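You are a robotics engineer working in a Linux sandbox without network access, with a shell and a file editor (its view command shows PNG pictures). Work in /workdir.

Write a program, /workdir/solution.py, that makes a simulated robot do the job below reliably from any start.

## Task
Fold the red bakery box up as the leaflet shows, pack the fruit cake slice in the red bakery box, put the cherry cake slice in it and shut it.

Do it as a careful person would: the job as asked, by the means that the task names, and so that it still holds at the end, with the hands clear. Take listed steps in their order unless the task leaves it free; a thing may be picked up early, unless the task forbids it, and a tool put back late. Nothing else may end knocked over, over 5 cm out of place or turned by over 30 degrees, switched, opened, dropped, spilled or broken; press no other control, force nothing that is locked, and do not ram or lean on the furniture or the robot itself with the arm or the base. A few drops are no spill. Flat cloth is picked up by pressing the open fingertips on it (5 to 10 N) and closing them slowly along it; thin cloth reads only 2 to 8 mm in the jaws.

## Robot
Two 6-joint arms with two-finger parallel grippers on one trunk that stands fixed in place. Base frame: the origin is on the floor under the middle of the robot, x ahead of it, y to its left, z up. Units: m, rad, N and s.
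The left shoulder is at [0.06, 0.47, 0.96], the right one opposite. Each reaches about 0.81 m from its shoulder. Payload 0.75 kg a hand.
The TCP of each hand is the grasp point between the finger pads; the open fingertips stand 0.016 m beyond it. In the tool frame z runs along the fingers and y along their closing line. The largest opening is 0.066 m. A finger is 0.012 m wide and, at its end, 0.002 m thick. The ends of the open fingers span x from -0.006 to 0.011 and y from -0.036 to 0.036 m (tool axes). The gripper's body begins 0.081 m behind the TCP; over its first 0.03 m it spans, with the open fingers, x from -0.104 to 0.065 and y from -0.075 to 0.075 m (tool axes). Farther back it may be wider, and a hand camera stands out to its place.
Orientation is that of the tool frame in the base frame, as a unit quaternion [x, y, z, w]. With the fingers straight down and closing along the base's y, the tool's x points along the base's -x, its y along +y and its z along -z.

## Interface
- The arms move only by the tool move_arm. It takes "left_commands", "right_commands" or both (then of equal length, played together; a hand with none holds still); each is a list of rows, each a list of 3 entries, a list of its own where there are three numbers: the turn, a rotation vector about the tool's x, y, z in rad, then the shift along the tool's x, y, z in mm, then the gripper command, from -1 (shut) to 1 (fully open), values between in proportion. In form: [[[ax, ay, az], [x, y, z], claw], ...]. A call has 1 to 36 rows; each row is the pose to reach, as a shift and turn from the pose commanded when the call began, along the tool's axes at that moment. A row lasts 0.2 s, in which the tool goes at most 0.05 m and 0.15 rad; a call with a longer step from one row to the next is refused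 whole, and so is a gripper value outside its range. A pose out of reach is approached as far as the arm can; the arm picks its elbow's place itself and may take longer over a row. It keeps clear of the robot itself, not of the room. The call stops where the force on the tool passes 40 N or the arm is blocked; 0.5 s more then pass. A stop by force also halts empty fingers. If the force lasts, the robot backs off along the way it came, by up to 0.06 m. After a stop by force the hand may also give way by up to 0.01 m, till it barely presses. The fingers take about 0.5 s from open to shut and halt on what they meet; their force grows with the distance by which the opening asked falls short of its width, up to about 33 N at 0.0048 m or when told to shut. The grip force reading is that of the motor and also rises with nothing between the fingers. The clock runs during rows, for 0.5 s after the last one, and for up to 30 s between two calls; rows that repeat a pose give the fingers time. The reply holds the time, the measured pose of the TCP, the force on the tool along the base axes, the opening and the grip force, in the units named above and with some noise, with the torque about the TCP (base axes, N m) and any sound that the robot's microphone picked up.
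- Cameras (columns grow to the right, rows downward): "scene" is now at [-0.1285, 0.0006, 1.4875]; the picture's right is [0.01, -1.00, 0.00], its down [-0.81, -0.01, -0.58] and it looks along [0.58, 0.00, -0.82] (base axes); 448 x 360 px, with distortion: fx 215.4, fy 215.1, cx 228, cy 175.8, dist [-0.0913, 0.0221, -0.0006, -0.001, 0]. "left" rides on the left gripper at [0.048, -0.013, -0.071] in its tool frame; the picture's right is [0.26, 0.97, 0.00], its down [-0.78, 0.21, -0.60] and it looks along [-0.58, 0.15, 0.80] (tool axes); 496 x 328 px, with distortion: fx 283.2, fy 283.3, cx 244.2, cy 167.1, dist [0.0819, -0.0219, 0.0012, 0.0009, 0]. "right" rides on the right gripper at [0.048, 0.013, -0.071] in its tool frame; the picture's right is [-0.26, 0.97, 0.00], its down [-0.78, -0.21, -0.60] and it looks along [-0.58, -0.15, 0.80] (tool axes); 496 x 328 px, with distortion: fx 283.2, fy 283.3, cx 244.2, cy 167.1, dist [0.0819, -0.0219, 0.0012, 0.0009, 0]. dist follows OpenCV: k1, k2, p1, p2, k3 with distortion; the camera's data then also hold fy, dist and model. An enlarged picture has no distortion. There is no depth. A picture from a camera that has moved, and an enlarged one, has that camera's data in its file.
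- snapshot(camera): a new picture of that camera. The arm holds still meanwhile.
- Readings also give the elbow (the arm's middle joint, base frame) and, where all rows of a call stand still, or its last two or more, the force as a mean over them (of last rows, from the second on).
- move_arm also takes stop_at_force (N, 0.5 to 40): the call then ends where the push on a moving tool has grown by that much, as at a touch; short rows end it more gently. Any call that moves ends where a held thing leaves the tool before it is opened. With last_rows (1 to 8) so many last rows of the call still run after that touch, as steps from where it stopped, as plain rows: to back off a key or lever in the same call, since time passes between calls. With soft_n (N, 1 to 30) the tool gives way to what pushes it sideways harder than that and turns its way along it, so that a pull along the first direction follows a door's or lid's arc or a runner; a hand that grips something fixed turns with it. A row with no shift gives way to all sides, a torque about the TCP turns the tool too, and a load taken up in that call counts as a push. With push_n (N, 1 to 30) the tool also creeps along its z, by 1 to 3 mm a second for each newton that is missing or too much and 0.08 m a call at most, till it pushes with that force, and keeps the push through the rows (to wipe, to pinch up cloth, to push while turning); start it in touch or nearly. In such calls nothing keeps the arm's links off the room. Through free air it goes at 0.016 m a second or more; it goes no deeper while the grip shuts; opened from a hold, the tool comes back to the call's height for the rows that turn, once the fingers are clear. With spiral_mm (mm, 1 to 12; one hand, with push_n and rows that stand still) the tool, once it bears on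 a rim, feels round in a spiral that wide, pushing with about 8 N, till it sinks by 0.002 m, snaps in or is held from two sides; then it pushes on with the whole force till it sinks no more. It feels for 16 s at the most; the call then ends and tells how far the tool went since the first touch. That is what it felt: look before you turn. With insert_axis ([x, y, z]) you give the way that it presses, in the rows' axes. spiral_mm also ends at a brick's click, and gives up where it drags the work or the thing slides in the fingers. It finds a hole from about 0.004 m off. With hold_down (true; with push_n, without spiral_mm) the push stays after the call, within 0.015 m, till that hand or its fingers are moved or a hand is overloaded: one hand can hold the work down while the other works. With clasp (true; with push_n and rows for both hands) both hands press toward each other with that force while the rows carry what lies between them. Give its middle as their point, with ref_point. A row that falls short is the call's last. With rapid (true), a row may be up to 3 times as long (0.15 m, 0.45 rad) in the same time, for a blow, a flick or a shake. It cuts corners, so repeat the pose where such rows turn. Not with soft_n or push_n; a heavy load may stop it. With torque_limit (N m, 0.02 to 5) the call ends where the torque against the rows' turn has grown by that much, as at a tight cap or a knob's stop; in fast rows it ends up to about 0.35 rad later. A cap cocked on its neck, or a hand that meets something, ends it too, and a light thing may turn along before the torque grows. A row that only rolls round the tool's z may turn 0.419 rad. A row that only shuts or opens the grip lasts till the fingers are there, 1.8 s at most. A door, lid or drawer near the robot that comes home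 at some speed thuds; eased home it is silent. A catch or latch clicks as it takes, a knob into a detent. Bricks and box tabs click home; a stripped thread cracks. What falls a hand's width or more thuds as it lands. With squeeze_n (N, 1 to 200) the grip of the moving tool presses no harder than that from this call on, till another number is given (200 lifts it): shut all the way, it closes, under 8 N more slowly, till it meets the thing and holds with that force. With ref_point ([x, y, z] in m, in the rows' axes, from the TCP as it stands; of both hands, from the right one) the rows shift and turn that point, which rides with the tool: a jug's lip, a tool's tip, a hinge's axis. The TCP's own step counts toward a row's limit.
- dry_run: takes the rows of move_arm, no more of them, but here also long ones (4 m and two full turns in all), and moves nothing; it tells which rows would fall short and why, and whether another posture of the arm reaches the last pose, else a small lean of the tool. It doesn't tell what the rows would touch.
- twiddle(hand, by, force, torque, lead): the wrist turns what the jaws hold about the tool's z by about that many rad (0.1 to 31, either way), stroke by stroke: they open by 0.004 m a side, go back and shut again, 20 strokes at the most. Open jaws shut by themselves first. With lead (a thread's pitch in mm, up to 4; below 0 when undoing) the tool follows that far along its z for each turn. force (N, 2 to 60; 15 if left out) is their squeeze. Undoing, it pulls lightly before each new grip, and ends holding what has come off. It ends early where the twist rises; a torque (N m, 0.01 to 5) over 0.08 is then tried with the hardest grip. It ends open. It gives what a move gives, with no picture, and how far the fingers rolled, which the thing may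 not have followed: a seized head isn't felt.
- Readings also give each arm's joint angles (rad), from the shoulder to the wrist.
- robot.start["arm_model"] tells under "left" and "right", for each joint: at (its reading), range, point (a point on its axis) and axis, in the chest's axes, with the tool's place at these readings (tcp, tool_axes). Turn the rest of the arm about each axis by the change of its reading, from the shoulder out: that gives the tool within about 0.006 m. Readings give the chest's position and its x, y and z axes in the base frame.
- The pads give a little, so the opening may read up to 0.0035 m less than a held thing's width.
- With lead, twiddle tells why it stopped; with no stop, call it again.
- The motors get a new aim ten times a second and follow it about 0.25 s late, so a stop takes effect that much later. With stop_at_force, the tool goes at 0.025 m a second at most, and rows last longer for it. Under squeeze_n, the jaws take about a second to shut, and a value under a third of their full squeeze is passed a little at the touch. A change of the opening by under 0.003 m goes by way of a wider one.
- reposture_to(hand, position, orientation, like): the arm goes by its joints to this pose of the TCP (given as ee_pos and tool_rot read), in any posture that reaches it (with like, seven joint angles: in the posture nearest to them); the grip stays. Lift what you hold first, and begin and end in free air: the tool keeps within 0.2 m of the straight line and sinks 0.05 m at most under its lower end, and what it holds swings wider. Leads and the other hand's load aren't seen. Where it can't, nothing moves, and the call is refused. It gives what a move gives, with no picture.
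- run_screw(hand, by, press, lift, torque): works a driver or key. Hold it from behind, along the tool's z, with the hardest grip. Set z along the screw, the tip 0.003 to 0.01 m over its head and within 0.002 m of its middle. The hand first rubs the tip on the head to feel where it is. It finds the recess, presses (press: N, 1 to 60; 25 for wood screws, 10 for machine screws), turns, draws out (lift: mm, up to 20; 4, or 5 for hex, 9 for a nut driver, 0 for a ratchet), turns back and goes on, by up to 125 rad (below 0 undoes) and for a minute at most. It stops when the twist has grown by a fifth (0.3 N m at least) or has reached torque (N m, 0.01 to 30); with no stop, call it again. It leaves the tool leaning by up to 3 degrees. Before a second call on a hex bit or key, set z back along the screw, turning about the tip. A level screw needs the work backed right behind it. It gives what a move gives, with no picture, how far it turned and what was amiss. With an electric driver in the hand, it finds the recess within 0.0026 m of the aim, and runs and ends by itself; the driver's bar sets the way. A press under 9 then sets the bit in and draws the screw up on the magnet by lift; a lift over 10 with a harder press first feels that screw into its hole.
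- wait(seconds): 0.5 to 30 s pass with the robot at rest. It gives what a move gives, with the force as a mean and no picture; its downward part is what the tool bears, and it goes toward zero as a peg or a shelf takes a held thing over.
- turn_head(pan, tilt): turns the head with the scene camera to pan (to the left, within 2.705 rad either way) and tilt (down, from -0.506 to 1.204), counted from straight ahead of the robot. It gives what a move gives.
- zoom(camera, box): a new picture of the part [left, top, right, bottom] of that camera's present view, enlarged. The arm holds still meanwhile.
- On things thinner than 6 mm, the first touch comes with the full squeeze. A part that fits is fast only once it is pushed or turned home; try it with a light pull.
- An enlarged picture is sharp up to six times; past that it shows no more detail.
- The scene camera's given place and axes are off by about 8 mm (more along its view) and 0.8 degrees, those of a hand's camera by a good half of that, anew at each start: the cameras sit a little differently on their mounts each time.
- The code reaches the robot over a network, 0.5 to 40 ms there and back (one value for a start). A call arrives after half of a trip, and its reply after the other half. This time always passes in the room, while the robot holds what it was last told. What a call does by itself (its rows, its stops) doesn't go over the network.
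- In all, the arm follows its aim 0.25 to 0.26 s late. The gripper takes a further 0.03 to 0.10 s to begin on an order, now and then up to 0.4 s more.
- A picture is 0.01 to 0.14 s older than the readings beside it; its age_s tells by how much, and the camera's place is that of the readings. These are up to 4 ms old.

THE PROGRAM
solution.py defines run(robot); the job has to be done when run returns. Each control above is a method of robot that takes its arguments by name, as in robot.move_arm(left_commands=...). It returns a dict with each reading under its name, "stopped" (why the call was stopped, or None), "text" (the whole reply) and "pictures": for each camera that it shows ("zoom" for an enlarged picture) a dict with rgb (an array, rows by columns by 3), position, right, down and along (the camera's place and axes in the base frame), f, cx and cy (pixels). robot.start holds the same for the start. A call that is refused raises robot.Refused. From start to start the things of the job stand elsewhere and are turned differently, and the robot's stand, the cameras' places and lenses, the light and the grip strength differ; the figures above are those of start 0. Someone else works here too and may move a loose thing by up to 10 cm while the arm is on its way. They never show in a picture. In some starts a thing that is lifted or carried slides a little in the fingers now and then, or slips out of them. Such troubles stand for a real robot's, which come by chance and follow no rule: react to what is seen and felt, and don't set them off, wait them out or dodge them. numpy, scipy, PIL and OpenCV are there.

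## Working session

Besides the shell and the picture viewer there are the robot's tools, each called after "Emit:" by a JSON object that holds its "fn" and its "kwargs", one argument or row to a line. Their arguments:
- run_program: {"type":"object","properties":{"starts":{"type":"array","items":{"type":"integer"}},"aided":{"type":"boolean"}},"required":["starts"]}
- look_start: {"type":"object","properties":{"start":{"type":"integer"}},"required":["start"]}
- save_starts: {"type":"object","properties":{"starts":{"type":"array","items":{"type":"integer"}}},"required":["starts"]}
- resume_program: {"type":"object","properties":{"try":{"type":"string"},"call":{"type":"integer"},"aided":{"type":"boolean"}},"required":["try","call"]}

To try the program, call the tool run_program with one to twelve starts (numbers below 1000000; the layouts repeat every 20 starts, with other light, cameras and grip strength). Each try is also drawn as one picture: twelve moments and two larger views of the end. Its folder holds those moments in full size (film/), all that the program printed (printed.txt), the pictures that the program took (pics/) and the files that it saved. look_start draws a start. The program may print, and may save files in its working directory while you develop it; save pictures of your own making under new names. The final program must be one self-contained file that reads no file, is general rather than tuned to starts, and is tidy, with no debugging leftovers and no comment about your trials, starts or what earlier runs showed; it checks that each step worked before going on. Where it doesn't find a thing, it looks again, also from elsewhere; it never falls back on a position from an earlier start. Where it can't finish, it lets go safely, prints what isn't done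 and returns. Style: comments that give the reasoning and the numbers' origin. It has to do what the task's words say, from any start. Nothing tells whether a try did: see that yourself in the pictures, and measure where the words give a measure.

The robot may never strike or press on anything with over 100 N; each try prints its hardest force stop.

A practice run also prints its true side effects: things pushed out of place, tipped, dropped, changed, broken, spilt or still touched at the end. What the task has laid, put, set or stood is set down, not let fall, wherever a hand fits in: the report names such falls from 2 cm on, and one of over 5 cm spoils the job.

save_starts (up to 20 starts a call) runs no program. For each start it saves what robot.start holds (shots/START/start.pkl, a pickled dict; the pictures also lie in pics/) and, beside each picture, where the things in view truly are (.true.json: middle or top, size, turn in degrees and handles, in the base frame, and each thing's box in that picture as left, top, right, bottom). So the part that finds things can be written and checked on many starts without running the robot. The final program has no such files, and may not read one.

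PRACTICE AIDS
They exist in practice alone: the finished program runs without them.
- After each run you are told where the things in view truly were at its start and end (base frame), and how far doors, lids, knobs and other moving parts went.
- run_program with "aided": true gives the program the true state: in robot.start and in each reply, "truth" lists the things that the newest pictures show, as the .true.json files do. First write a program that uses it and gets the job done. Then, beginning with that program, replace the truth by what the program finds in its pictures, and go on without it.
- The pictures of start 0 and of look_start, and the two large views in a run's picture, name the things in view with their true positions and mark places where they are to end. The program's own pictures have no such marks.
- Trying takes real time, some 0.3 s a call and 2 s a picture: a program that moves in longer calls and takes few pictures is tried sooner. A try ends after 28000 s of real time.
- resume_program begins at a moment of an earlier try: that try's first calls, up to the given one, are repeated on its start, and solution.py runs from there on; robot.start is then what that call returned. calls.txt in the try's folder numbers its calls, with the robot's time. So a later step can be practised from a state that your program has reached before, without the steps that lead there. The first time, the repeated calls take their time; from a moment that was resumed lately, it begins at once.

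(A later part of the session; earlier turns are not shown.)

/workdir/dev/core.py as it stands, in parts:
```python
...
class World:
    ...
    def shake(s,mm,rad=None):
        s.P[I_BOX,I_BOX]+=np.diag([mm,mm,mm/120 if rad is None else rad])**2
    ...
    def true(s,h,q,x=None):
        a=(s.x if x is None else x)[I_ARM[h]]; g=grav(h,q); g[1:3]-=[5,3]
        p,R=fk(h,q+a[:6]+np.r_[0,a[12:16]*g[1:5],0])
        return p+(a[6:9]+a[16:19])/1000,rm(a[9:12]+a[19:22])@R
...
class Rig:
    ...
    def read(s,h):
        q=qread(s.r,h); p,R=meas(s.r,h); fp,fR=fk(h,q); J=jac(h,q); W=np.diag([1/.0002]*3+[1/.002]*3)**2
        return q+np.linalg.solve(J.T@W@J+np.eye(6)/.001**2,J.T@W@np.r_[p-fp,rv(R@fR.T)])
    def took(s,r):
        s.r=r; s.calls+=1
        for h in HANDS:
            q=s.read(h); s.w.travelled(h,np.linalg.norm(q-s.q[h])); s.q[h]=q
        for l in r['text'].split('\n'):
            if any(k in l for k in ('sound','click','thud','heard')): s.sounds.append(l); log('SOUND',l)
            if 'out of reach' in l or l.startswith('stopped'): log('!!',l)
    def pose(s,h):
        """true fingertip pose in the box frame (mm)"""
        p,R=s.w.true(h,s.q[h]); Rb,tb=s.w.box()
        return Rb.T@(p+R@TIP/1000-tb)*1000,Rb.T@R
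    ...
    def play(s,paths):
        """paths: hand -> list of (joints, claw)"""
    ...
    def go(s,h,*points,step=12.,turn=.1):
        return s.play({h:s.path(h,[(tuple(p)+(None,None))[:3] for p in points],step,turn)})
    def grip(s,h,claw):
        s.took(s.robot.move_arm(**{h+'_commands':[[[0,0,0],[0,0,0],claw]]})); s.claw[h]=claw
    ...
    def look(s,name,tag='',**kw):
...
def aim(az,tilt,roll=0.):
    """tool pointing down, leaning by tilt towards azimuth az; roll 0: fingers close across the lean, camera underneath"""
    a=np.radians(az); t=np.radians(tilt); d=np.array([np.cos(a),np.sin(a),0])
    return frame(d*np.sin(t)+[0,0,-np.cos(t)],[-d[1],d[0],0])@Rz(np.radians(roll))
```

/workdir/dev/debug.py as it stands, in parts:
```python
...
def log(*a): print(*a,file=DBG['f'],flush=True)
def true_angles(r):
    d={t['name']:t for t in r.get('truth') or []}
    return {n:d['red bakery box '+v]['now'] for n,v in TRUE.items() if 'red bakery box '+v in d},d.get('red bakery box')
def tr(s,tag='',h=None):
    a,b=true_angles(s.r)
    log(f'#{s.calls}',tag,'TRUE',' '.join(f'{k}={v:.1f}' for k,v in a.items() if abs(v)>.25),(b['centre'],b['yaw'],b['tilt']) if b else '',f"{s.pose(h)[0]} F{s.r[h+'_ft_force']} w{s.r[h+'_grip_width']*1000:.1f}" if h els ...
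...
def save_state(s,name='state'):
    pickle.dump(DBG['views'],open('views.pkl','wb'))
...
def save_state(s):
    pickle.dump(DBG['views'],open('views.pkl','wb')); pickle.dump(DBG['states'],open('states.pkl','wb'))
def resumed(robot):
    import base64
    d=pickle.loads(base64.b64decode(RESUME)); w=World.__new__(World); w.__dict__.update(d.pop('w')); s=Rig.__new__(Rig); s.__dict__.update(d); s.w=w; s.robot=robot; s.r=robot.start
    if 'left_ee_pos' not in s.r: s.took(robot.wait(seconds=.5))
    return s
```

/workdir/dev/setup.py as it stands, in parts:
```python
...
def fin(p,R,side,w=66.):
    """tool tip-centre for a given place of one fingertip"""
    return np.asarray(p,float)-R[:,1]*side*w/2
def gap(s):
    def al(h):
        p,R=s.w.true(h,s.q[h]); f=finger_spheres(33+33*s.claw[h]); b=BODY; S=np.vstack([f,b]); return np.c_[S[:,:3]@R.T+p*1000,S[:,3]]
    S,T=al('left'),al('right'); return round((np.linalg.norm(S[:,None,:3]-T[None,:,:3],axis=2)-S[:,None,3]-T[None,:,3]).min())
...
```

```bash
cd /workdir; cat dev/core.py; cat dev/shape.py
```

```text
HANDS=('left','right')
I_BOX=slice(0,3); I_ANG=slice(3,17); I_SCENE=slice(17,23); I_ARM={'left':slice(23,45),'right':slice(45,67)}
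ARM_SD=np.r_[.015,.02,.025,.045,.045,.045, 9,9,7, .008,.008,.008, .002,.004,.02,.02, 1.5,1.5,1.5,.009,.009,.009]
class World:
    def __init__(s,x,y,yaw):
        s.x=np.zeros(67); s.x[:3]=x,y,yaw
        s.P=np.diag(np.r_[10,10,.05,np.full(14,.3),[7,7,7,.011,.011,.011],ARM_SD,ARM_SD]**2); s.mount={}
    def box(s,x=None):
        x=s.x if x is None else x
        return Rz(x[2]),np.array([x[0]/1000,x[1]/1000,TABLE])
    def ang(s,x=None): return dict(zip(HINGES,(s.x if x is None else x)[I_ANG]))
    def expect(s,name,a=None,sd=5.):
        i=3+HINGES.index(name); s.P[i,:]=0; s.P[:,i]=0; s.P[i,i]=sd**2
        if a is not None: s.x[i]=a
    def shake(s,mm,rad=None):
        s.P[I_BOX,I_BOX]+=np.diag([mm,mm,mm/120 if rad is None else rad])**2
    def travelled(s,h,dq):
        i=np.arange(I_ARM[h].stop-6,I_ARM[h].stop); rho=np.exp(-dq/1.5)
        s.x[i]*=rho; s.P[i,:]*=rho; s.P[:,i]*=rho; s.P[i,i]+=(1-rho**2)*ARM_SD[-6:]**2
    def true(s,h,q,x=None):
        a=(s.x if x is None else x)[I_ARM[h]]; g=grav(h,q); g[1:3]-=[5,3]
        p,R=fk(h,q+a[:6]+np.r_[0,a[12:16]*g[1:5],0])
        return p+(a[6:9]+a[16:19])/1000,rm(a[9:12]+a[19:22])@R
    def joints(s,h,p,R,near):
        q=ik(h,p,R,near)
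        if q is None: q=near
        for k in range(8):
            tp,tR=s.true(h,q); e=np.r_[p-tp,rv(R@tR.T)*.2]
            if np.abs(e).max()<1e-4: return q
            J=jac(h,q)*np.array([1,1,1,.2,.2,.2])[:,None]; q=q+np.clip(np.linalg.solve(J.T@J+1e-6*np.eye(6),J.T@e),-.3,.3)
        return q if np.abs(e).max()<2e-3 else None
    def camera(s,name,c,q,x=None):
        x=s.x if x is None else x
        if name=='scene':
            d=x[I_SCENE]; c={**c,**{k:np.array(c[k]) for k in ('position','right','down','along')}}
            c=moved(c,np.r_[d[:3]/1000,d[3:]],c['position'])
        else:
            p,R=s.true(name,q,x); c={**c,**cam_out(s.mount[name],R,p)}
        return cam_in(c,*s.box(x))
    def fit(s,name,c,q=None,reaches=(12,8,5,3,3),commit=True):
        red=redness(c['rgb']); bad=finger_mask(c['rgb']); c0=s.camera(name,c,q); R0_=cam_R(c0)
        def par(x):
            k=s.camera(name,c,q,x); return np.r_[k['position']-c0['position'],rv(cam_R(k)@R0_.T)*100,x[I_ANG]]
        sd=np.sqrt(np.diag(s.P)); H=np.zeros((20,67)); H[6:,I_ANG]=np.eye(14); p0=par(s.x)
        for j in np.r_[np.arange(67)[I_BOX],np.arange(67)[I_SCENE if name=='scene' else I_ARM[name]]]:
            x=s.x.copy(); x[j]+=sd[j]*.01; H[:,j]=(par(x)-p0)/(sd[j]*.01)
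        S=H@s.P@H.T+1e-6*np.eye(20); L=np.linalg.cholesky(S); K=s.P@H.T@np.linalg.inv(L).T; z=np.zeros(20)
        for reach in reaches:
            x=s.x+K@z; cc=s.camera(name,c,q,x); a=s.ang(x); i,uv,n,side=find_edges(cc,a,red,bad,reach)
            if len(i)<8: return None
            def res(d):
                k=moved(cc,np.r_[d[:3],d[3:6]/100],cc['position']); b={m:a[m]+d[6+j] for j,m in enumerate(HINGES)}
                return ((project(k,edge_points(b,k['position'],EDGES[i],side)[0])-uv)*n).sum(1)
            r=res(np.zeros(20)); J=np.column_stack([(res(e*.02)-r)/.02 for e in np.eye(20)])@L; d=np.zeros(20)
            for k in range(8):
                e=r+J@d; sc=max(.8,reach/2*.8**k); w=1/(1+(e/sc)**2)**2/(2*sc)**2
                A=J.T@(J*w[:,None])+np.eye(20); d=-np.linalg.solve(A,J.T@(w*r)+z)
            z=z+d
        good=np.abs(r+J@d)<1.5; x=s.x+K@z
        info=dict(n=len(i),inl=int(good.sum()),z=float(np.linalg.norm(z)),seen={m:int((good&(EDGES[i,0]==j)).sum()) for j,m in enumerate(NAMES)},x=x,P=s.P-K@(np.eye(20)-np.linalg.inv(A))@K.T)
        if commit: s.x,s.P=info['x'],info['P']
        return info

def friction(h,q):
    g=grav(h,q)
    return np.array([0,2+3*g[1],4,14*g[3],6*g[4],0])/1000,np.array([2.5,8+1.65*abs(g[1]),8,2.5,3.5,2.5])/1000
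class Stuck(Exception): pass
class Rig:
    def __init__(s,robot,world):
        s.robot=robot; s.w=world; s.r=robot.start; s.cmd={}; s.q={}; s.dir={h:np.zeros(6) for h in HANDS}; s.claw={h:1. for h in HANDS}; s.sounds=[]; s.calls=0; s.scene={k:v for k,v in robot.start['pictures']['scene'].items() if k!='rgb'}
        for h in HANDS: s.q[h]=s.read(h); s.cmd[h]=fk(h,s.q[h]-friction(h,s.q[h])[0])
    def read(s,h):
        q=qread(s.r,h); p,R=meas(s.r,h); fp,fR=fk(h,q); J=jac(h,q); W=np.diag([1/.0002]*3+[1/.002]*3)**2
        return q+np.linalg.solve(J.T@W@J+np.eye(6)/.001**2,J.T@W@np.r_[p-fp,rv(R@fR.T)])
    def took(s,r):
        s.r=r; s.calls+=1
        for h in HANDS:
            q=s.read(h); s.w.travelled(h,np.linalg.norm(q-s.q[h])); s.q[h]=q
        for l in r['text'].split('\n'):
            if any(k in l for k in ('sound','click','thud','heard')): s.sounds.append(l); log('SOUND',l)
            if 'out of reach' in l or l.startswith('stopped'): log('!!',l)
    def pose(s,h):
        """true fingertip pose in the box frame (mm)"""
        p,R=s.w.true(h,s.q[h]); Rb,tb=s.w.box()
        return Rb.T@(p+R@TIP/1000-tb)*1000,Rb.T@R
    def solve(s,h,p,R,near=None):
        Rb,tb=s.w.box(); R=Rb@R; q=s.w.joints(h,tb+(Rb@p-R@TIP)/1000,R,s.q[h] if near is None else near)
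        if q is None or (q<QLO+.02).any() or (q>QHI-.02).any() or q[2]<.3: raise Stuck(f'{h} hand cannot reach {p} {q}')
        return q
    def jump(s,h,q):
        p,R=fk(h,q-friction(h,q)[0]); q0=s.q[h]
        r=s.robot.reposture_to(hand=h,position=p.tolist(),orientation=Rot.from_matrix(R).as_quat().tolist(),like=q7(h,q))
        s.cmd[h]=(p,R); s.dir[h]=np.zeros(6); s.took(r)
    def play(s,paths):
        """paths: hand -> list of (joints, claw)"""
        n=max(map(len,paths.values())); C={}
        for h,path in paths.items():
            path=path+[path[-1]]*(n-len(path)); C[h]=[]; last=s.q[h]
            for q,claw in path:
                s.dir[h]=np.clip(s.dir[h]+(q-last)/.002,-1,1); last=q; sag,fr=friction(h,q)
                C[h].append((*fk(h,q-sag+fr*s.dir[h]),claw))
        seq={h:[] for h in C}; prev={h:(*s.cmd[h],s.claw[h]) for h in C}
        for i in range(n):
            k=int(max(max(np.linalg.norm(C[h][i][0]-prev[h][0])/.048,np.linalg.norm(rv(C[h][i][1]@prev[h][1].T))/.145) for h in C))+1
            for h in C:
                (p0,Ra,_),(p1,Rb,g)=prev[h],C[h][i]; prev[h]=C[h][i]
                seq[h]+=[(p0+(p1-p0)*(j+1)/k,rm(rv(Rb@Ra.T)*(j+1)/k)@Ra,g) for j in range(k)]
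        for i in range(0,len(seq[h]),36):
            kw={}
            for h in seq:
                p0,Ra=s.cmd[h]; part=seq[h][i:i+36]
                kw[h+'_commands']=[[rv(Ra.T@R).tolist(),(Ra.T@(p-p0)*1000).tolist(),float(g)] for p,R,g in part]
                s.cmd[h]=part[-1][:2]; s.claw[h]=part[-1][2]
            s.took(s.robot.move_arm(**kw))
            if s.r['stopped']:
                for h in seq: s.cmd[h]=meas(s.r,h)
                return False
        return True
    def path(s,h,points,step=12.,turn=.1):
        """points: (p,R,claw) in the box frame; straight lines between them"""
        p0,Ra=s.pose(h); q=s.q[h]; g0=s.claw[h]; out=[]
        for p,R,g in points:
            p=np.asarray(p,float); R=Ra if R is None else R; g=g0 if g is None else g; w=rv(R@Ra.T)
            k=int(max(np.linalg.norm(p-p0)/step,np.linalg.norm(w)/turn))+1
            for t in (np.arange(k)+1)/k:
                q=s.solve(h,p0+(p-p0)*t,rm(w*t)@Ra,q); out.append((q,g0+(g-g0)*t))
            p0,Ra,g0=p,R,g
        return out
    def go(s,h,*points,step=12.,turn=.1):
        return s.play({h:s.path(h,[(tuple(p)+(None,None))[:3] for p in points],step,turn)})
    def grip(s,h,claw):
        s.took(s.robot.move_arm(**{h+'_commands':[[[0,0,0],[0,0,0],claw]]})); s.claw[h]=claw
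    def calibrate(s,h,c,r):
        p,R=meas(r,h); m,x,ok=fit_mount(cam_in(c,R,p),r[h+'_grip_width']*1000)
        s.w.mount[h]={k:m[k] for k in ('position','right','down','along')}; return ok
    def look(s,name,tag='',**kw):
        if name=='scene':
            c=s.scene
            u,v=project(s.w.camera('scene',c,None),kw.pop('at',[0,50,20])); k=kw.pop('half',60)
            u=np.clip(u,k,447-k); v=np.clip(v,k*.8,359-k*.8)
            r=s.robot.zoom(camera='scene',box=[int(u-k),int(v-k*.8),int(u+k),int(v+k*.8)]); c=r['pictures']['zoom']
        else: r=s.robot.snapshot(camera=name); c=r['pictures'][name]
        q=s.q.get(name); DBG['views'].append((tag,name,c,q,s.w.x.copy(),s.w.P.copy(),r.get('truth')))
        info=s.w.fit(name,c,q,**kw); debug_view(s,name,c,q,info,tag,r)
        return info
TIP=np.array([TIPX,0,TIPZ])
def aim(az,tilt,roll=0.):
    """tool pointing down, leaning by tilt towards azimuth az; roll 0: fingers close across the lean, camera underneath"""
    a=np.radians(az); t=np.radians(tilt); d=np.array([np.cos(a),np.sin(a),0])
    return frame(d*np.sin(t)+[0,0,-np.cos(t)],[-d[1],d[0],0])@Rz(np.radians(roll))
def _slab(x0,x1,y0,y1,z0,z1,r):
    """spheres (x, y, z, radius) that fill a block, mm"""
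    ax=lambda a,b:np.linspace(a+r,b-r,int(np.ceil((b-a-2*r)/(1.3*r)))+1) if b-a>2*r else [(a+b)/2]
    return [(x,y,z,r) for x in ax(x0,x1) for y in ax(y0,y1) for z in ax(z0,z1)]
BODY=np.array(_slab(-33,28,-68,68,-98,-64,12)+_slab(-33,30,-36,36,-135,-95,18)+_slab(-104,-55,-23,23,-132,-82,15)+[(-45,0,-112,12),(54,0,-78,19)]+[(0,0,z,28) for z in (-150,-175,-200)],float)
def arm_spheres(h,q):
    p,R,ax,pt=chain(h,q); e,w=pt[2]*1000,pt[3]*1000
    return np.vstack([np.c_[BODY[:,:3]@R.T+p*1000,BODY[:,3]],[[*(w+(e-w)*t),30] for t in np.linspace(.1,1,8)]])
def finger_spheres(w):
    S=[]
    for s in (1,-1):
        for u in (1.5,6,12,20,30,42,55,68):
            t=min(1.9+.32*u,20); r=t/2; xa,xb=8.3+.2*u,-1.7-.35*u
            for x in np.linspace(xb+r,xa-r,3): S.append((x,s*(w/2+.1*u+r),16-u,r))
    return np.array(S)
```

```bash
cd /workdir; cat dev/debug.py dev/setup.py dev/e1.py dev/res.py dev/build.sh dev/mont.py
```

```text
DBG={'views':[],'n':0,'f':open('log.txt','w')}
np.set_printoptions(precision=1)
def log(*a): print(*a,file=DBG['f'],flush=True)
def true_angles(r):
    d={t['name']:t for t in r.get('truth') or []}
    return {n:d['red bakery box '+v]['now'] for n,v in TRUE.items() if 'red bakery box '+v in d},d.get('red bakery box')
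def tr(s,tag='',h=None):
    a,b=true_angles(s.r)
    log(f'#{s.calls}',tag,'TRUE',' '.join(f'{k}={v:.1f}' for k,v in a.items() if abs(v)>.25),(b['centre'],b['yaw'],b['tilt']) if b else '',f"{s.pose(h)[0]} F{s.r[h+'_ft_force']} w{s.r[h+'_grip_width']*1000:.1f}" if h else '')
def debug_view(s,name,c,q,info,tag,r):
    DBG['n']+=1; s.calls+=1; a,b=true_angles(r); e=s.w.ang()
    if 'truth' in r: s.r['truth']=r['truth']
    log(f"#{s.calls} v{DBG['n']}",name,tag,(info['inl'],info['n'],round(info['z'],1)) if info else None,'box',s.w.x[:2],round(np.degrees(s.w.x[2]),1),' '.join(f"{k}={v:.0f}"+(f"/{a[k]:.0f}" if k in a else '') for k,v in e.items() if abs(v)>1.5 or abs(a.get(k,0))>1.5),(b['centre'],b['yaw'],b['tilt']) if b else '')
    cv2.imwrite(f"v{DBG['n']:03d}_{name}.jpg",draw(s.w.camera(name,c,q),e)[...,::-1])
def save_state(s,name='state'):
    pickle.dump(DBG['views'],open('views.pkl','wb'))
DBG['states']={}
def snap(s):
    DBG['states'][s.calls]=pickle.dumps({k:v for k,v in s.__dict__.items() if k not in('robot','r','w')}|{'w':s.w.__dict__})
_took=Rig.took
def _took2(s,r): _took(s,r); snap(s)
Rig.took=_took2
_dv=debug_view
def debug_view(s,*a): _dv(s,*a); snap(s)
def save_state(s):
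    pickle.dump(DBG['views'],open('views.pkl','wb')); pickle.dump(DBG['states'],open('states.pkl','wb'))
def resumed(robot):
    import base64
    d=pickle.loads(base64.b64decode(RESUME)); w=World.__new__(World); w.__dict__.update(d.pop('w')); s=Rig.__new__(Rig); s.__dict__.update(d); s.w=w; s.robot=robot; s.r=robot.start
    if 'left_ee_pos' not in s.r: s.took(robot.wait(seconds=.5))
    return s
def setup(robot):
    b=[t for t in robot.start['truth'] if t['name']=='red bakery box'][0]
    w=World(b['centre'][0]*1000,b['centre'][1]*1000,np.radians(b['yaw'])); w.P[:3,:3]=np.diag([1,1,.005])**2
    s=Rig(robot,w)
    for h in HANDS: log(h,s.calibrate(h,robot.start['pictures'][h],robot.start))
    return s
def fin(p,R,side,w=66.):
    """tool tip-centre for a given place of one fingertip"""
    return np.asarray(p,float)-R[:,1]*side*w/2
def gap(s):
    def al(h):
        p,R=s.w.true(h,s.q[h]); f=finger_spheres(33+33*s.claw[h]); b=BODY; S=np.vstack([f,b]); return np.c_[S[:,:3]@R.T+p*1000,S[:,3]]
    S,T=al('left'),al('right'); return round((np.linalg.norm(S[:,None,:3]-T[None,:,:3],axis=2)-S[:,None,3]-T[None,:,3]).min())
def first_looks(s):
    s.jump('left',s.solve('left',np.array([-90,130,130.]),aim(-50,0)))
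    s.look('left',reaches=(35,25,15,8,5,3,3))
    s.jump('right',s.solve('right',np.array([-20,-120,110.]),aim(55,10)))
    s.look('right',reaches=(35,25,15,8,5,3,3))
    s.look('scene',reaches=(20,12,8,5,3,3))
def run(robot):
    s=setup(robot)
    try:
        first_looks(s)
        R=aim(100,35)
        s.go('right',([40,-30,40],R),step=25); s.look('right')
        s.go('right',([40,-30,12],R,-1)); s.go('right',([40,-30,1],R,-1),step=3); tr(s,'hold','right')
        for tilt,z,push in ((6,-2,3),(6,-2,7),(20,-4,5),(42,-4,8)):
            L=aim(0,tilt,90); sd=-np.sign(L[0,1]); log('variant',tilt,z,push)
            def to(x,z,**k): s.go('left',(fin([x,20,z],L,sd),L),**k); tr(s,f'{x:.0f},{z:.0f} gap {gap(s)} tip {s.pose("left")[0]+s.pose("left")[1][:,1]*sd*33} F {s.r["left_ft_force"]}')
            to(-134,40,step=25); to(-132,6,step=12); s.w.shake(3); s.look('left')
            to(-132,z,step=3)
            for p in ([-128+push,z],[-128+push,2],[-128+push,4],[-127+push,8]): to(*p,step=1.5)
            if true_angles(s.r)[0].get('sideL',0)>4: break
    finally: save_state(s)
import sys,pickle,base64,glob
d=glob.glob(f'/workdir/runs/{int(sys.argv[1]):03d}_*')[0]
open('/workdir/dev/resume.py','w').write('RESUME=%r\n'%base64.b64encode(pickle.load(open(d+'/states.pkl','rb'))[int(sys.argv[2])]))
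print(d, [l for l in open(d+'/calls.txt') if l.split()[0]==sys.argv[2]])
cd /workdir; cat dev/base.py dev/model.py dev/shape.py dev/core.py dev/debug.py "$@" > solution.py
import sys,glob
from PIL import Image, ImageDraw
# usage: mont.py cols scale files...
cols=int(sys.argv[1]); sc=float(sys.argv[2]); fs=sys.argv[3:]
ims=[Image.open(f).convert('RGB') for f in fs]
w=int(max(i.width for i in ims)*sc); h=int(max(i.height for i in ims)*sc)
W=Image.new('RGB',(w*cols,h*((len(ims)+cols-1)//cols)))
for i,(f,im) in enumerate(zip(fs,ims)):
    im=im.resize((int(im.width*sc),int(im.height*sc)),Image.LANCZOS); ImageDraw.Draw(im).text((3,3),f.split('/')[-1][:-4],fill=(0,255,0)); W.paste(im,((i%cols)*w,(i//cols)*h))
W.save('/workdir/pics/m.png')
```

```bash
cd /workdir; cat runs/013_start4/log.txt; cat runs/013_start4/calls.txt | cut -c1-150; ls start0/pics; cat shots/4/pics/000_scene.true.json | head -c 3000
```

```text
left 1.0
right 0.9666666666666667
#2 v1 left  (235, 251, 1.9) box [421.9  -5. ] -5.0  ([0.422, -0.005, 0.741], -5.0, 0)
#4 v2 right  (199, 200, 1.0) box [422.   -4.9] -5.0  ([0.422, -0.005, 0.741], -5.0, 0)
#5 v3 scene  (366, 367, 0.9) box [422.   -4.9] -4.9  ([0.422, -0.005, 0.741], -5.0, 0)
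#7 v4 right  (164, 164, 0.8) box [422.   -4.9] -4.9  ([0.422, -0.005, 0.741], -5.0, 0)
#9 hold TRUE  ([0.422, -0.005, 0.741], -5.0, 0) [ 42.5 -29.1   7.7] F[-6.8, -5.8, 10.8] w0.0
variant 6 -2 3
#10 -134,40 gap 64 tip [-134.8   22.1   40.4] F [-8.1, 15.0, 3.2] TRUE  ([0.422, -0.005, 0.741], -5.0, 0) 
#11 -132,6 gap 59 tip [-133.5   20.3    7.3] F [-8.1, 15.2, 5.2] TRUE  ([0.422, -0.005, 0.741], -5.0, 0) 
#12 v5 left  (101, 101, 0.7) box [421.   -5.8] -4.7  ([0.422, -0.005, 0.741], -5.0, 0)
#13 -132,-2 gap 58 tip [-131.7   21.     1.4] F [-5.8, 12.6, 9.0] TRUE  ([0.422, -0.005, 0.741], -5.0, 0) 
#14 -125,-2 gap 52 tip [-127.7   17.9    1.3] F [-13.9, 20.7, 9.6] TRUE  ([0.422, -0.005, 0.741], -5.0, 0) 
#15 -125,2 gap 53 tip [-127.2   17.9    2. ] F [7.1, -16.6, -8.1] TRUE  ([0.423, -0.004, 0.741], -5.0, 0) 
#16 -125,4 gap 55 tip [-127.3   20.7    3.9] F [5.7, -12.7, -8.7] TRUE sideL=0.7 ([0.423, -0.004, 0.741], -5.0, 0) 
#17 -124,8 gap 54 tip [-124.    20.3    8.3] F [-2.9, 2.9, -8.5] TRUE sideL=0.7 ([0.423, -0.004, 0.741], -5.0, 0) 
variant 6 -2 7
#18 -134,40 gap 64 tip [-134.1   19.2   40.1] F [9.3, -17.3, -5.9] TRUE sideL=0.7 ([0.423, -0.004, 0.741], -5.0, 0) 
#19 -132,6 gap 60 tip [-135.    21.7    5.4] F [-1.9, 3.1, 5.5] TRUE sideL=0.7 ([0.423, -0.004, 0.741], -5.0, 0) 
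#20 v6 left  (95, 95, 0.5) box [421.5  -5.4] -4.8  ([0.423, -0.004, 0.741], -5.0, 0)
#21 -132,-2 gap 58 tip [-134.8   21.     1.7] F [-3.9, 5.6, 15.1] TRUE sideL=0.7 ([0.423, -0.004, 0.741], -5.0, 0) 
#22 -121,-2 gap 51 tip [-127.1   17.5    1.6] F [-17.0, 22.0, 11.7] TRUE sideL=0.6 ([0.423, -0.004, 0.741], -5.0, 0) 
#23 -121,2 gap 51 tip [-126.8   17.3    1.8] F [1.7, -11.6, 3.5] TRUE sideL=0.6 ([0.423, -0.004, 0.741], -5.0, 0) 
#24 -121,4 gap 52 tip [-126.    18.8    2.6] F [7.7, -19.2, -8.5] TRUE sideL=1.0 ([0.424, -0.004, 0.741], -5.0, 0) 
#25 -120,8 gap 52 tip [-125.6   19.9    6. ] F [-3.7, 0.7, -9.0] TRUE sideL=4.2 ([0.424, -0.004, 0.742], -5.0, 0) 
1 1.6 s reposture_to
2 1.6 s snapshot
3 3.1 s reposture_to
4 3.1 s snapshot
5 3.3 s zoom
6 5.7 s move_arm
7 5.7 s snapshot
8 6.9 s move_arm
9 8.3 s move_arm
10 10.2 s move_arm
11 11.3 s move_arm
12 11.4 s snapshot
13 12.8 s move_arm
14 14.3 s move_arm
15 15.5 s move_arm
16 16.6 s move_arm
17 18.0 s move_arm
18 18.9 s move_arm
19 20.1 s move_arm
20 20.1 s snapshot
21 21.3 s move_arm
22 23.8 s move_arm
23 25.4 s move_arm
24 26.9 s move_arm
25 28.7 s move_arm
000_left.json
000_left.png
000_right.json
000_right.png
000_scene.json
000_scene.png
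{"time_s": 0.0, "things": [{"name": "red bakery box", "centre": [0.422, -0.005, 0.741], "size": [0.153, 0.148, 0.003], "yaw": -5.0, "tilt": 0, "foot_top_z": [0.74, 0.743], "box": [159, 214, 196, 252]}, {"name": "fruit cake slice", "centre": [0.386, -0.314, 0.76], "size": [0.1, 0.048, 0.02], "yaw": -114.0, "tilt": 0, "foot_top_z": [0.75, 0.77], "box": [233, 209, 255, 220]}, {"name": "red bakery box inside", "top": [0.422, -0.003, 0.743], "size": [0.126, 0.111], "yaw": -5.0}, {"name": "cherry cake slice", "centre": [0.466, -0.356, 0.76], "size": [0.1, 0.048, 0.02], "yaw": -121.0, "tilt": 0, "foot_top_z": [0.75, 0.77], "box": [234, 194, 254, 206]}, {"name": "serving board", "centre": [0.426, -0.335, 0.745], "size": [0.13, 0.19, 0.01], "yaw": -117.0, "tilt": 0, "foot_top_z": [0.74, 0.75], "box": [229, 194, 257, 227]}, {"name": "red bakery box left back ear", "centre": [0.329, 0.103, 0.741], "handles": [[0.341, 0.124, 0.741]], "moves": "turns", "axis": [1.0, -0.09, 0.0], "pivot": [0.326, 0.075, 0.741], "now": 0.0, "shut_open": [90.0, 0.0], "box": [148, 251, 163, 264]}, {"name": "red bakery box left side", "centre": [0.32, 0.004, 0.741], "moves": "turns", "axis": [0.09, 1.0, 0.0], "pivot": [0.346, 0.002, 0.741], "now": -0.0, "shut_open": [90.0, 0.0], "box": [162, 242, 198, 262]}, {"name": "red bakery box inner wall", "centre": [0.408, -0.161, 0.741], "handles": [[0.407, -0.178, 0.741]], "moves": "turns", "axis": [-1.0, 0.09, 0.0], "pivot": [0.411, -0.136, 0.741], "now": 0.0, "shut_open": [90.0, 0.0], "box": [202, 211, 220, 238]}, {"name": "red bakery box back wall", "centre": [0.431, 0.094, 0.741], "moves": "turns", "axis": [1.0, -0.09, 0.0], "pivot": [0.429, 0.069, 0.741], "now": -0.0, "shut_open": [90.0, 0.0], "box": [148, 222, 161, 255]}, {"name": "red bakery box wall top",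 "centre": [0.411, -0.133, 0.741], "moves": "turns", "axis": [-1.0, 0.09, 0.0], "pivot": [0.411, -0.13, 0.741], "now": -0.0, "shut_open": [90.0, 0.0], "box": [201, 212, 210, 239]}, {"name": "red bakery box left lid wing", "centre": [0.349, 0.2, 0.741], "handles": [[0.334, 0.213, 0.741]], "moves": "turns", "axis": [0.09, 1.0, 0.0], "pivot": [0.368, 0.195, 0.741], "now": 0.0, "shut_open": [90.0, 0.0], "box": [116, 252, 148, 271]}, {"name": "red bakery box left front ear", "centre": [0.312, -0.096, 0.741], "handles": [[0.32, -0.119, 0.741]], "moves": "turns", "axis": [-1.0, 0.09, 0.0], "pivot": [0.314, -0.066, 0.741], "now": -0.0, "shut_open": [90.0, 0.0], "box": [196, 239, 212, 253]}, {"name": "red bakery box front wall", "centre": [0.413, -0.104, 0.741], "moves": "turns", "axis": [-1.0, 0.09, 0.0], "pivot": [0.416, -0.079, 0.741], "now": -0.0, "shut_open": [90.0, 0.0], "box": [190, 211, 208, 242]}, {"name": "red bakery box lid", "centre": [0.439, 0.189, 0.741], "moves": "turns", "axis": [1.0, -0.09, 0.0], "pivot": [0.433, 0.12, 0.741], "now": 0.0, "shut_open": [90.0, 0.0], "box": [113, 225, 149, 262]}, {"name": "red bakery box right front ear", "centre": [0.515, -0.114, 0.741], "ha
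```

View /workdir/start0/pics/000_scene.png

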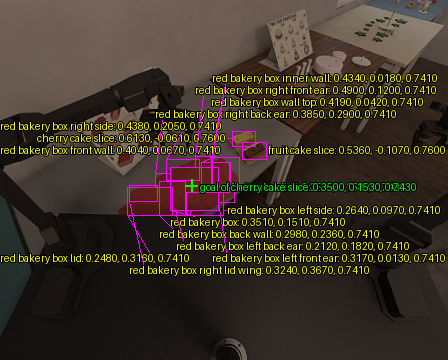

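```bash
cd /workdir; ls pics; cat dev/e2.py; python -c "
import json
d=json.load(open('shots/4/pics/000_scene.true.json'))
for t in d['things'][14:]: print(t)
"; ls runs/002_start1/pics runs/003_start10/pics
```

```text
leaf.png
leaf2.png
m.png
m0.png
m1.png
def run(robot):
    s=setup(robot); rng=np.random.default_rng(0); D=[]
    def rel(h,p,R):
        p0,Ra=s.cmd[h]; return [rv(Ra.T@R).tolist(),(Ra.T@(p-p0)*1000).tolist(),1]
    def put(h,p,R):
        robot.reposture_to(hand=h,position=list(p),orientation=Rot.from_matrix(R).as_quat().tolist(),like=q7(h,ik(h,np.array(p),R))); s.cmd[h]=(np.array(p),R)
    put('right',[.4,-.5,.95],aim(0,0)); put('left',[.42,.15,.95],aim(-40,10))
    while len(D)<90:
        R=aim(rng.uniform(-110,40),rng.uniform(0,60),rng.uniform(-180,180)); p=np.array([.45,rng.uniform(0,.25),rng.uniform(.755,.82)])
        qs=[ik('left',p-[t,0,0],R) for t in (0,.1,.2,.3)]
        if any(q is None or q[2]<.3 or abs(q[5])>2.6 or q[4]<.2 or q[4]>2.1 or abs(q[3])>1.9 for q in qs): continue
        r=robot.dry_run(left_commands=[rel('left',p,R),rel('left',p-[.3,0,0],R)]); D.append(('trunk',p,R,r['text']))
    for k in range(8):
        while True:
            R2=aim(rng.uniform(20,100),rng.uniform(10,55),rng.uniform(-130,130)); p2=np.array([.42,-.02,.85]); q=ik('right',p2,R2)
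            if q is not None and q[2]>.3 and abs(q[5])<2.6 and q[4]>.2: break
        put('left',[.4,.33,.9],aim(-20,10)); put('right',p2,R2); r=robot.wait(seconds=.5); q2=qread(r,'right'); n=0
        while n<14:
            R=aim(rng.uniform(-110,20),rng.uniform(0,55),rng.uniform(-180,180)); e=p2+np.r_[rng.uniform(-.07,.07),-.03,rng.uniform(-.01,.06)]; p=e+[0,.3,0]
            qs=[ik('left',e+[0,t,0],R) for t in (0,.1,.2,.3)]
            if any(q is None or q[2]<.3 or abs(q[5])>2.6 or q[4]<.2 or q[4]>2.1 or abs(q[3])>1.9 for q in qs): continue
            r=robot.dry_run(left_commands=[rel('left',p,R),rel('left',e,R)]); D.append(('arm',p,R,r['text'],p2,R2,q2)); n+=1
    pickle.dump(D,open('D.pkl','wb'))
{'name': 'red bakery box right front ear', 'centre': [0.515, -0.114, 0.741], 'handles': [[0.509, -0.136, 0.741]], 'moves': 'turns', 'axis': [-1.0, 0.09, 0.0], 'pivot': [0.518, -0.084, 0.741], 'now': -0.0, 'shut_open': [90.0, 0.0], 'box': [189, 205, 201, 214]}
{'name': 'red bakery box right back ear', 'centre': [0.533, 0.085, 0.741], 'handles': [[0.53, 0.107, 0.741]], 'moves': 'turns', 'axis': [1.0, -0.09, 0.0], 'pivot': [0.531, 0.056, 0.741], 'now': 0.0, 'shut_open': [90.0, 0.0], 'box': [147, 214, 160, 224]}
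runs/002_start1/pics:
000_left.json
000_left.png
000_right.json
000_right.png
000_scene.json
000_scene.png

runs/003_start10/pics:
000_left.json
000_left.png
000_right.json
000_right.png
000_scene.json
000_scene.png
001_zoom.json
001_zoom.png
002_zoom.json
002_zoom.png
003_zoom.json
003_zoom.png
004_zoom.json
004_zoom.png
005_zoom.json
005_zoom.png
006_zoom.json
006_zoom.png
007_zoom.json
007_zoom.png
```

View /workdir/pics/leaf2.png

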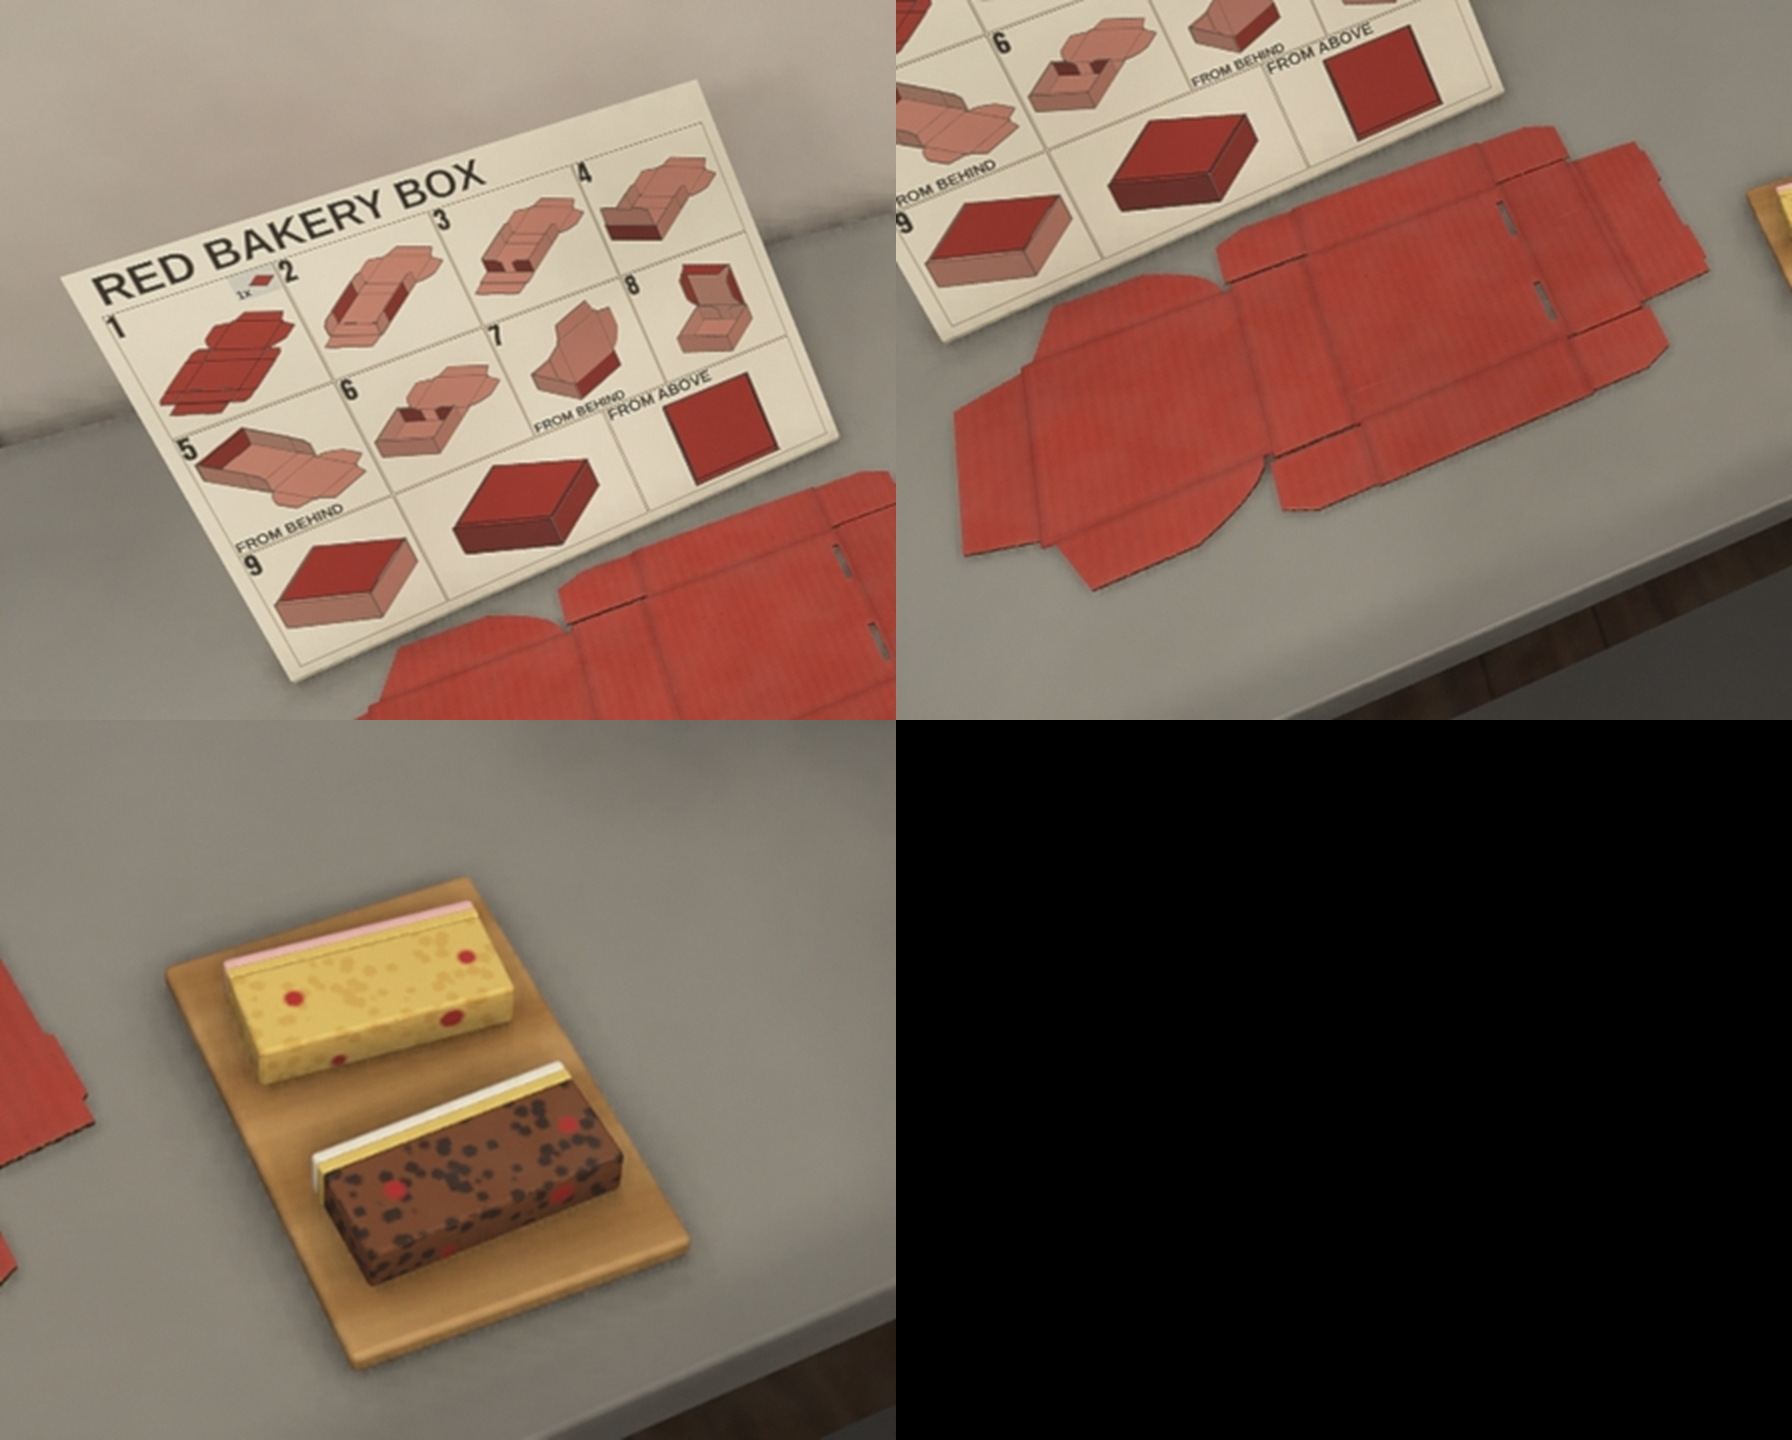

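```bash
cd /workdir; python dev/res.py 13 25; cat > dev/e1.py <<'E'
def run(robot):
    s=resumed(robot)
    try:
        L=aim(0,6,90); sd=-np.sign(L[0,1])
        def to(x,z,**k): s.go('left',(fin([x,20,z],L,sd),L),**k); tr(s,f'{x:.0f},{z:.0f} gap {gap(s)} tip {s.pose("left")[0]+s.pose("left")[1][:,1]*sd*33} F {s.r["left_ft_force"]}')
        def edge(a,r=51.3): a=np.radians(a); return np.array([-76.5-r*np.cos(a),1.5+r*np.sin(a)])
        for a in (12,20,30,45,60):
            e=edge(a); to(e[0]+5,e[1]-3,step=3)
        to(-112,44,step=4)
        to(-125,40,step=4)
        for a in (90,110,130):
            to(-110,40,step=10)
            e=edge(a,45); to(e[0]-1.5,min(40,e[1]),step=5)
            to(-115,40,step=8)
            s.took(robot.wait(seconds=3)); tr(s,'waited')
    finally: save_state(s)
E
sh dev/build.sh dev/setup.py dev/resume.py dev/e1.py
```

```text
/workdir/runs/013_start4 ['25 28.7 s move_arm\n']
```

Emit:
{"fn": "resume_program", "kwargs": {
  "try": "013_start4",
  "call": 25,
  "aided": true
}}

```text
start 4: the program ran to its end; ended at 64 s after 19 calls; force stops 0; side effects: sb box is still touched; picture: runs/014_start4/film.png
truly, at the start (base frame, m): red bakery box middle [0.422, -0.005, 0.741], turned -5.0 degrees; fruit cake slice middle [0.386, -0.314, 0.76], turned -114.0 degrees; red bakery box inside top [0.422, -0.003, 0.743], turned -5.0 degrees; cherry cake slice middle [0.466, -0.356, 0.76], turned -121.0 degrees; serving board middle [0.426, -0.335, 0.745], turned -117.0 degrees; red bakery box left back ear middle [0.329, 0.103, 0.741], turned to 0.0 degrees (shut 90.0, open 0.0); red bakery box left side middle [0.32, 0.004, 0.741], turned to -0.0 degrees (shut 90.0, open 0.0); red bakery box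 inner wall middle [0.408, -0.161, 0.741], turned to 0.0 degrees (shut 90.0, open 0.0); red bakery box back wall middle [0.431, 0.094, 0.741], turned to -0.0 degrees (shut 90.0, open 0.0); red bakery box wall top middle [0.411, -0.133, 0.741], turned to -0.0 degrees (shut 90.0, open 0.0); red bakery box left lid wing middle [0.349, 0.2, 0.741], turned to 0.0 degrees (shut 90.0, open 0.0); red bakery box left front ear middle [0.312, -0.096, 0.741], turned to -0.0 degrees (shut 90.0, open 0.0); red bakery box front wall middle [0.413, -0.104, 0.741], turned to -0.0 degrees (shut 90.0, open 0.0); red bakery box lid middle [0.439, 0.189, 0.741], turned to 0.0 degrees (shut 90.0, open 0.0); red bakery box right front ear middle [0.515, -0.114, 0.741], turned to -0.0 degrees (shut 90.0, open 0.0); red bakery box right back ear middle [0.533, 0.085, 0.741], turned to 0.0 degrees (shut 90.0, open 0.0)
truly, at the end (base frame, m): red bakery box middle [0.426, -0.005, 0.741], turned -5.0 degrees; fruit cake slice middle [0.386, -0.314, 0.76], turned -114.0 degrees; red bakery box inside top [0.426, -0.003, 0.743], turned -5.0 degrees; cherry cake slice middle [0.466, -0.356, 0.76], turned -121.0 degrees; red bakery box left side middle [0.324, 0.005, 0.742], turned to 1.0 degrees (shut 90.0, open 0.0); red bakery box right side middle [0.527, -0.014, 0.741], turned to 0.0 degrees (shut 90.0, open 0.0); red bakery box front wall middle [0.416, -0.104, 0.741], turned to 0.0 degrees (shut 90.0, open 0.0); red bakery box right front ear middle [0.518, -0.114, 0.742], turned to 0.0 degrees (shut 90.0, open 0.0); red bakery box left back ear middle [0.334, 0.104, 0.742], turned to -0.0 degrees (shut 90.0, open 0.0); red bakery box wall top middle [0.413, -0.133, 0.742], turned to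 -0.0 degrees (shut 90.0, open 0.0); red bakery box left front ear middle [0.314, -0.094, 0.742], turned to -0.0 degrees (shut 90.0, open 0.0); red bakery box inner wall middle [0.41, -0.161, 0.742], turned to -0.0 degrees (shut 90.0, open 0.0); red bakery box back wall middle [0.435, 0.095, 0.741], turned to 0.0 degrees (shut 90.0, open 0.0); red bakery box right back ear middle [0.537, 0.084, 0.741], turned to 0.0 degrees (shut 90.0, open 0.0); red bakery box left lid wing middle [0.354, 0.201, 0.742], turned to 0.0 degrees (shut 90.0, open 0.0); red bakery box lid middle [0.444, 0.189, 0.742], turned to -0.0 degrees (shut 90.0, open 0.0)
truly, parts that move: red bakery box left back ear turns from 90 (shut) to 0 (open) degrees: 0 at the start, 0 to 0 on the way, -0 at the end; red bakery box left side turns from 90 (shut) to 0 (open) degrees: -0 at the start, -0 to 1.1 on the way, 1 at the end; red bakery box inner wall turns from 90 (shut) to 0 (open) degrees: 0 at the start, 0 to 0 on the way, -0 at the end; red bakery box back wall turns from 90 (shut) to 0 (open) degrees: -0 at the start, -0 to -0 on the way, 0 at the end; red bakery box wall top turns from 90 (shut) to 0 (open) degrees: -0 at the start, -0 to -0 on the way, -0 at the end; red bakery box left lid wing turns from 90 (shut) to 0 (open) degrees: 0 at the start, 0 to 0 on the way, 0 at the end; red bakery box left front ear turns from 90 (shut) to 0 (open) degrees: -0 at the start, -0 to -0 on the way, -0 at the end; red bakery box front wall turns from 90 (shut) to 0 (open) degrees: -0 at the start, -0 to -0 on the way, 0 at the end
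```

```bash
cd /workdir; d=$(ls -d runs/* | tail -1); echo $d; cat $d/log.txt
```

```text
runs/014_start4
#26 -122,9 gap 54 tip [-121.6   19.9    8.8] F [9.1, -16.4, -7.4] TRUE sideL=1.1 ([0.424, -0.004, 0.741], -6.0, 0) 
#27 -120,16 gap 54 tip [-119.8   20.    16.3] F [-2.3, 2.0, -8.5] TRUE sideL=1.1 ([0.424, -0.004, 0.741], -6.0, 0) 
#28 -116,24 gap 49 tip [-116.3   18.5   26. ] F [2.3, -7.6, -6.6] TRUE sideL=1.1 ([0.424, -0.004, 0.741], -6.0, 0) 
#29 -108,35 gap 41 tip [-109.4   19.8   35.2] F [-2.6, 2.7, -8.8] TRUE sideL=1.1 ([0.424, -0.004, 0.741], -6.0, 0) 
#30 -97,43 gap 29 tip [-98.2  19.6  43.6] F [-11.5, 17.9, 2.0] TRUE sideL=1.1 ([0.424, -0.004, 0.741], -6.0, 0) 
#31 -112,44 gap 42 tip [-111.8   19.    44.1] F [12.1, -19.4, -5.1] TRUE sideL=1.1 ([0.424, -0.004, 0.741], -6.0, 0) 
#32 -125,40 gap 55 tip [-124.3   19.7   40. ] F [12.3, -18.8, -6.2] TRUE sideL=1.1 ([0.424, -0.004, 0.741], -6.0, 0) 
#33 -110,40 gap 43 tip [-111.1   20.7   39.2] F [-10.6, 18.0, 1.6] TRUE sideL=1.1 ([0.424, -0.004, 0.741], -6.0, 0) 
#34 -78,40 gap 12 tip [-79.4  19.9  40. ] F [-13.7, 18.2, 1.2] TRUE sideL=1.1 ([0.424, -0.004, 0.741], -6.0, 0) 
#35 -115,40 gap 46 tip [-114.6   19.9   40.2] F [11.6, -19.4, -5.7] TRUE sideL=1.1 ([0.424, -0.004, 0.741], -6.0, 0) 
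#36 waited TRUE sideL=1.1 ([0.424, -0.004, 0.741], -6.0, 0) 
#37 -110,40 gap 43 tip [-111.7   19.8   40.5] F [-11.3, 17.9, 1.4] TRUE sideL=1.1 ([0.424, -0.004, 0.741], -6.0, 0) 
#38 -63,40 gap 2 tip [-64.9  19.4  41.2] F [-17.7, 22.3, 2.7] TRUE sideL=1.1 ([0.426, -0.005, 0.741], -6.0, 0) 
#39 -115,40 gap 48 tip [-115.    20.5   39.5] F [12.1, -19.7, -4.0] TRUE sideL=1.1 ([0.426, -0.005, 0.741], -6.0, 0) 
#40 waited TRUE sideL=1.1 ([0.426, -0.005, 0.741], -6.0, 0) 
#41 -110,40 gap 45 tip [-111.3   20.6   39.5] F [-10.6, 18.3, 0.8] TRUE sideL=1.1 ([0.426, -0.005, 0.741], -6.0, 0) 
#42 -49,36 gap -6 tip [-51.   20.2  35. ] F [-15.2, 19.7, 2.2] TRUE sideL=1.0 ([0.426, -0.005, 0.741], -6.0, 0) 
#43 -115,40 gap 48 tip [-114.7   20.    40.6] F [10.1, -17.2, -5.9] TRUE sideL=1.0 ([0.426, -0.005, 0.741], -6.0, 0) 
#44 waited TRUE sideL=1.0 ([0.426, -0.005, 0.741], -5.0, 0) 
```

```bash
cd /workdir; python - <<'E'
import re
s=open('dev/core.py').read()
s=s.replace("def play(s,paths):","def play(s,paths,**opt):").replace("s.took(s.robot.move_arm(**kw))","s.took(s.robot.move_arm(**kw,**opt))")
s=s.replace("def go(s,h,*points,step=12.,turn=.1):","def go(s,h,*points,step=12.,turn=.1,**opt):").replace("for p in points],step,turn)})","for p in points],step,turn)},**opt)")
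s=s.replace("def grip(s,h,claw):","def grip(s,h,claw,**opt):").replace("[[[0,0,0],[0,0,0],claw]]}))","[[[0,0,0],[0,0,0],claw]]},**opt))")
open('dev/core.py','w').write(s)
E
python dev/res.py 13 5; cat > dev/e1.py <<'E'
def run(robot):
    s=resumed(robot); h='left'
    try:
        def T(tag):
            p,R=s.pose(h); w=s.r[h+'_grip_width']*500
            tr(s,f'{tag} out {p+R[:,1]*sd*w} in {p-R[:,1]*sd*w} w {2*w:.1f} F {s.r[h+"_ft_force"]} gf {s.r[h+"_grip_force"]}')
        for sq,z in ((8,-5),(15,-8)):
            L=aim(0,-2,90); sd=-np.sign(L[0,1])
            s.go(h,([-99,0,40],L,1),step=25); s.go(h,([-99,0,10],L,1)); s.w.shake(1); s.look(h); s.go(h,([-99,0,z],L,1),step=3); T('down')
            s.grip(h,.2,squeeze_n=sq); T('shut')
            p,R=s.pose(h); w=s.r[h+'_grip_width']*500; A=p-R[:,1]*sd*w; A[2]=z+2
            for a in (6,12,20,30,40):
                M=aim(0,-2-a,90); s.go(h,(A+M[:,1]*sd*w,M),step=3,turn=.05); T(f'roll {a}')
            s.grip(h,1); T('open')
            p,R=s.pose(h); s.go(h,(p+[-10,0,20],R)); s.go(h,(p+[-10,0,50],R)); T('away')
            if true_angles(s.r)[0].get('sideL',0)>4: break
    finally: save_state(s)
E
sh dev/build.sh dev/setup.py dev/resume.py dev/e1.py
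cat > dev/last.sh <<'E'
d=$(ls -d /workdir/runs/* | tail -1); echo $d; cat $d/log.txt; cat $d/printed.txt | tail -8
E
```

```text
/workdir/runs/013_start4 ['5 3.3 s zoom\n']
```

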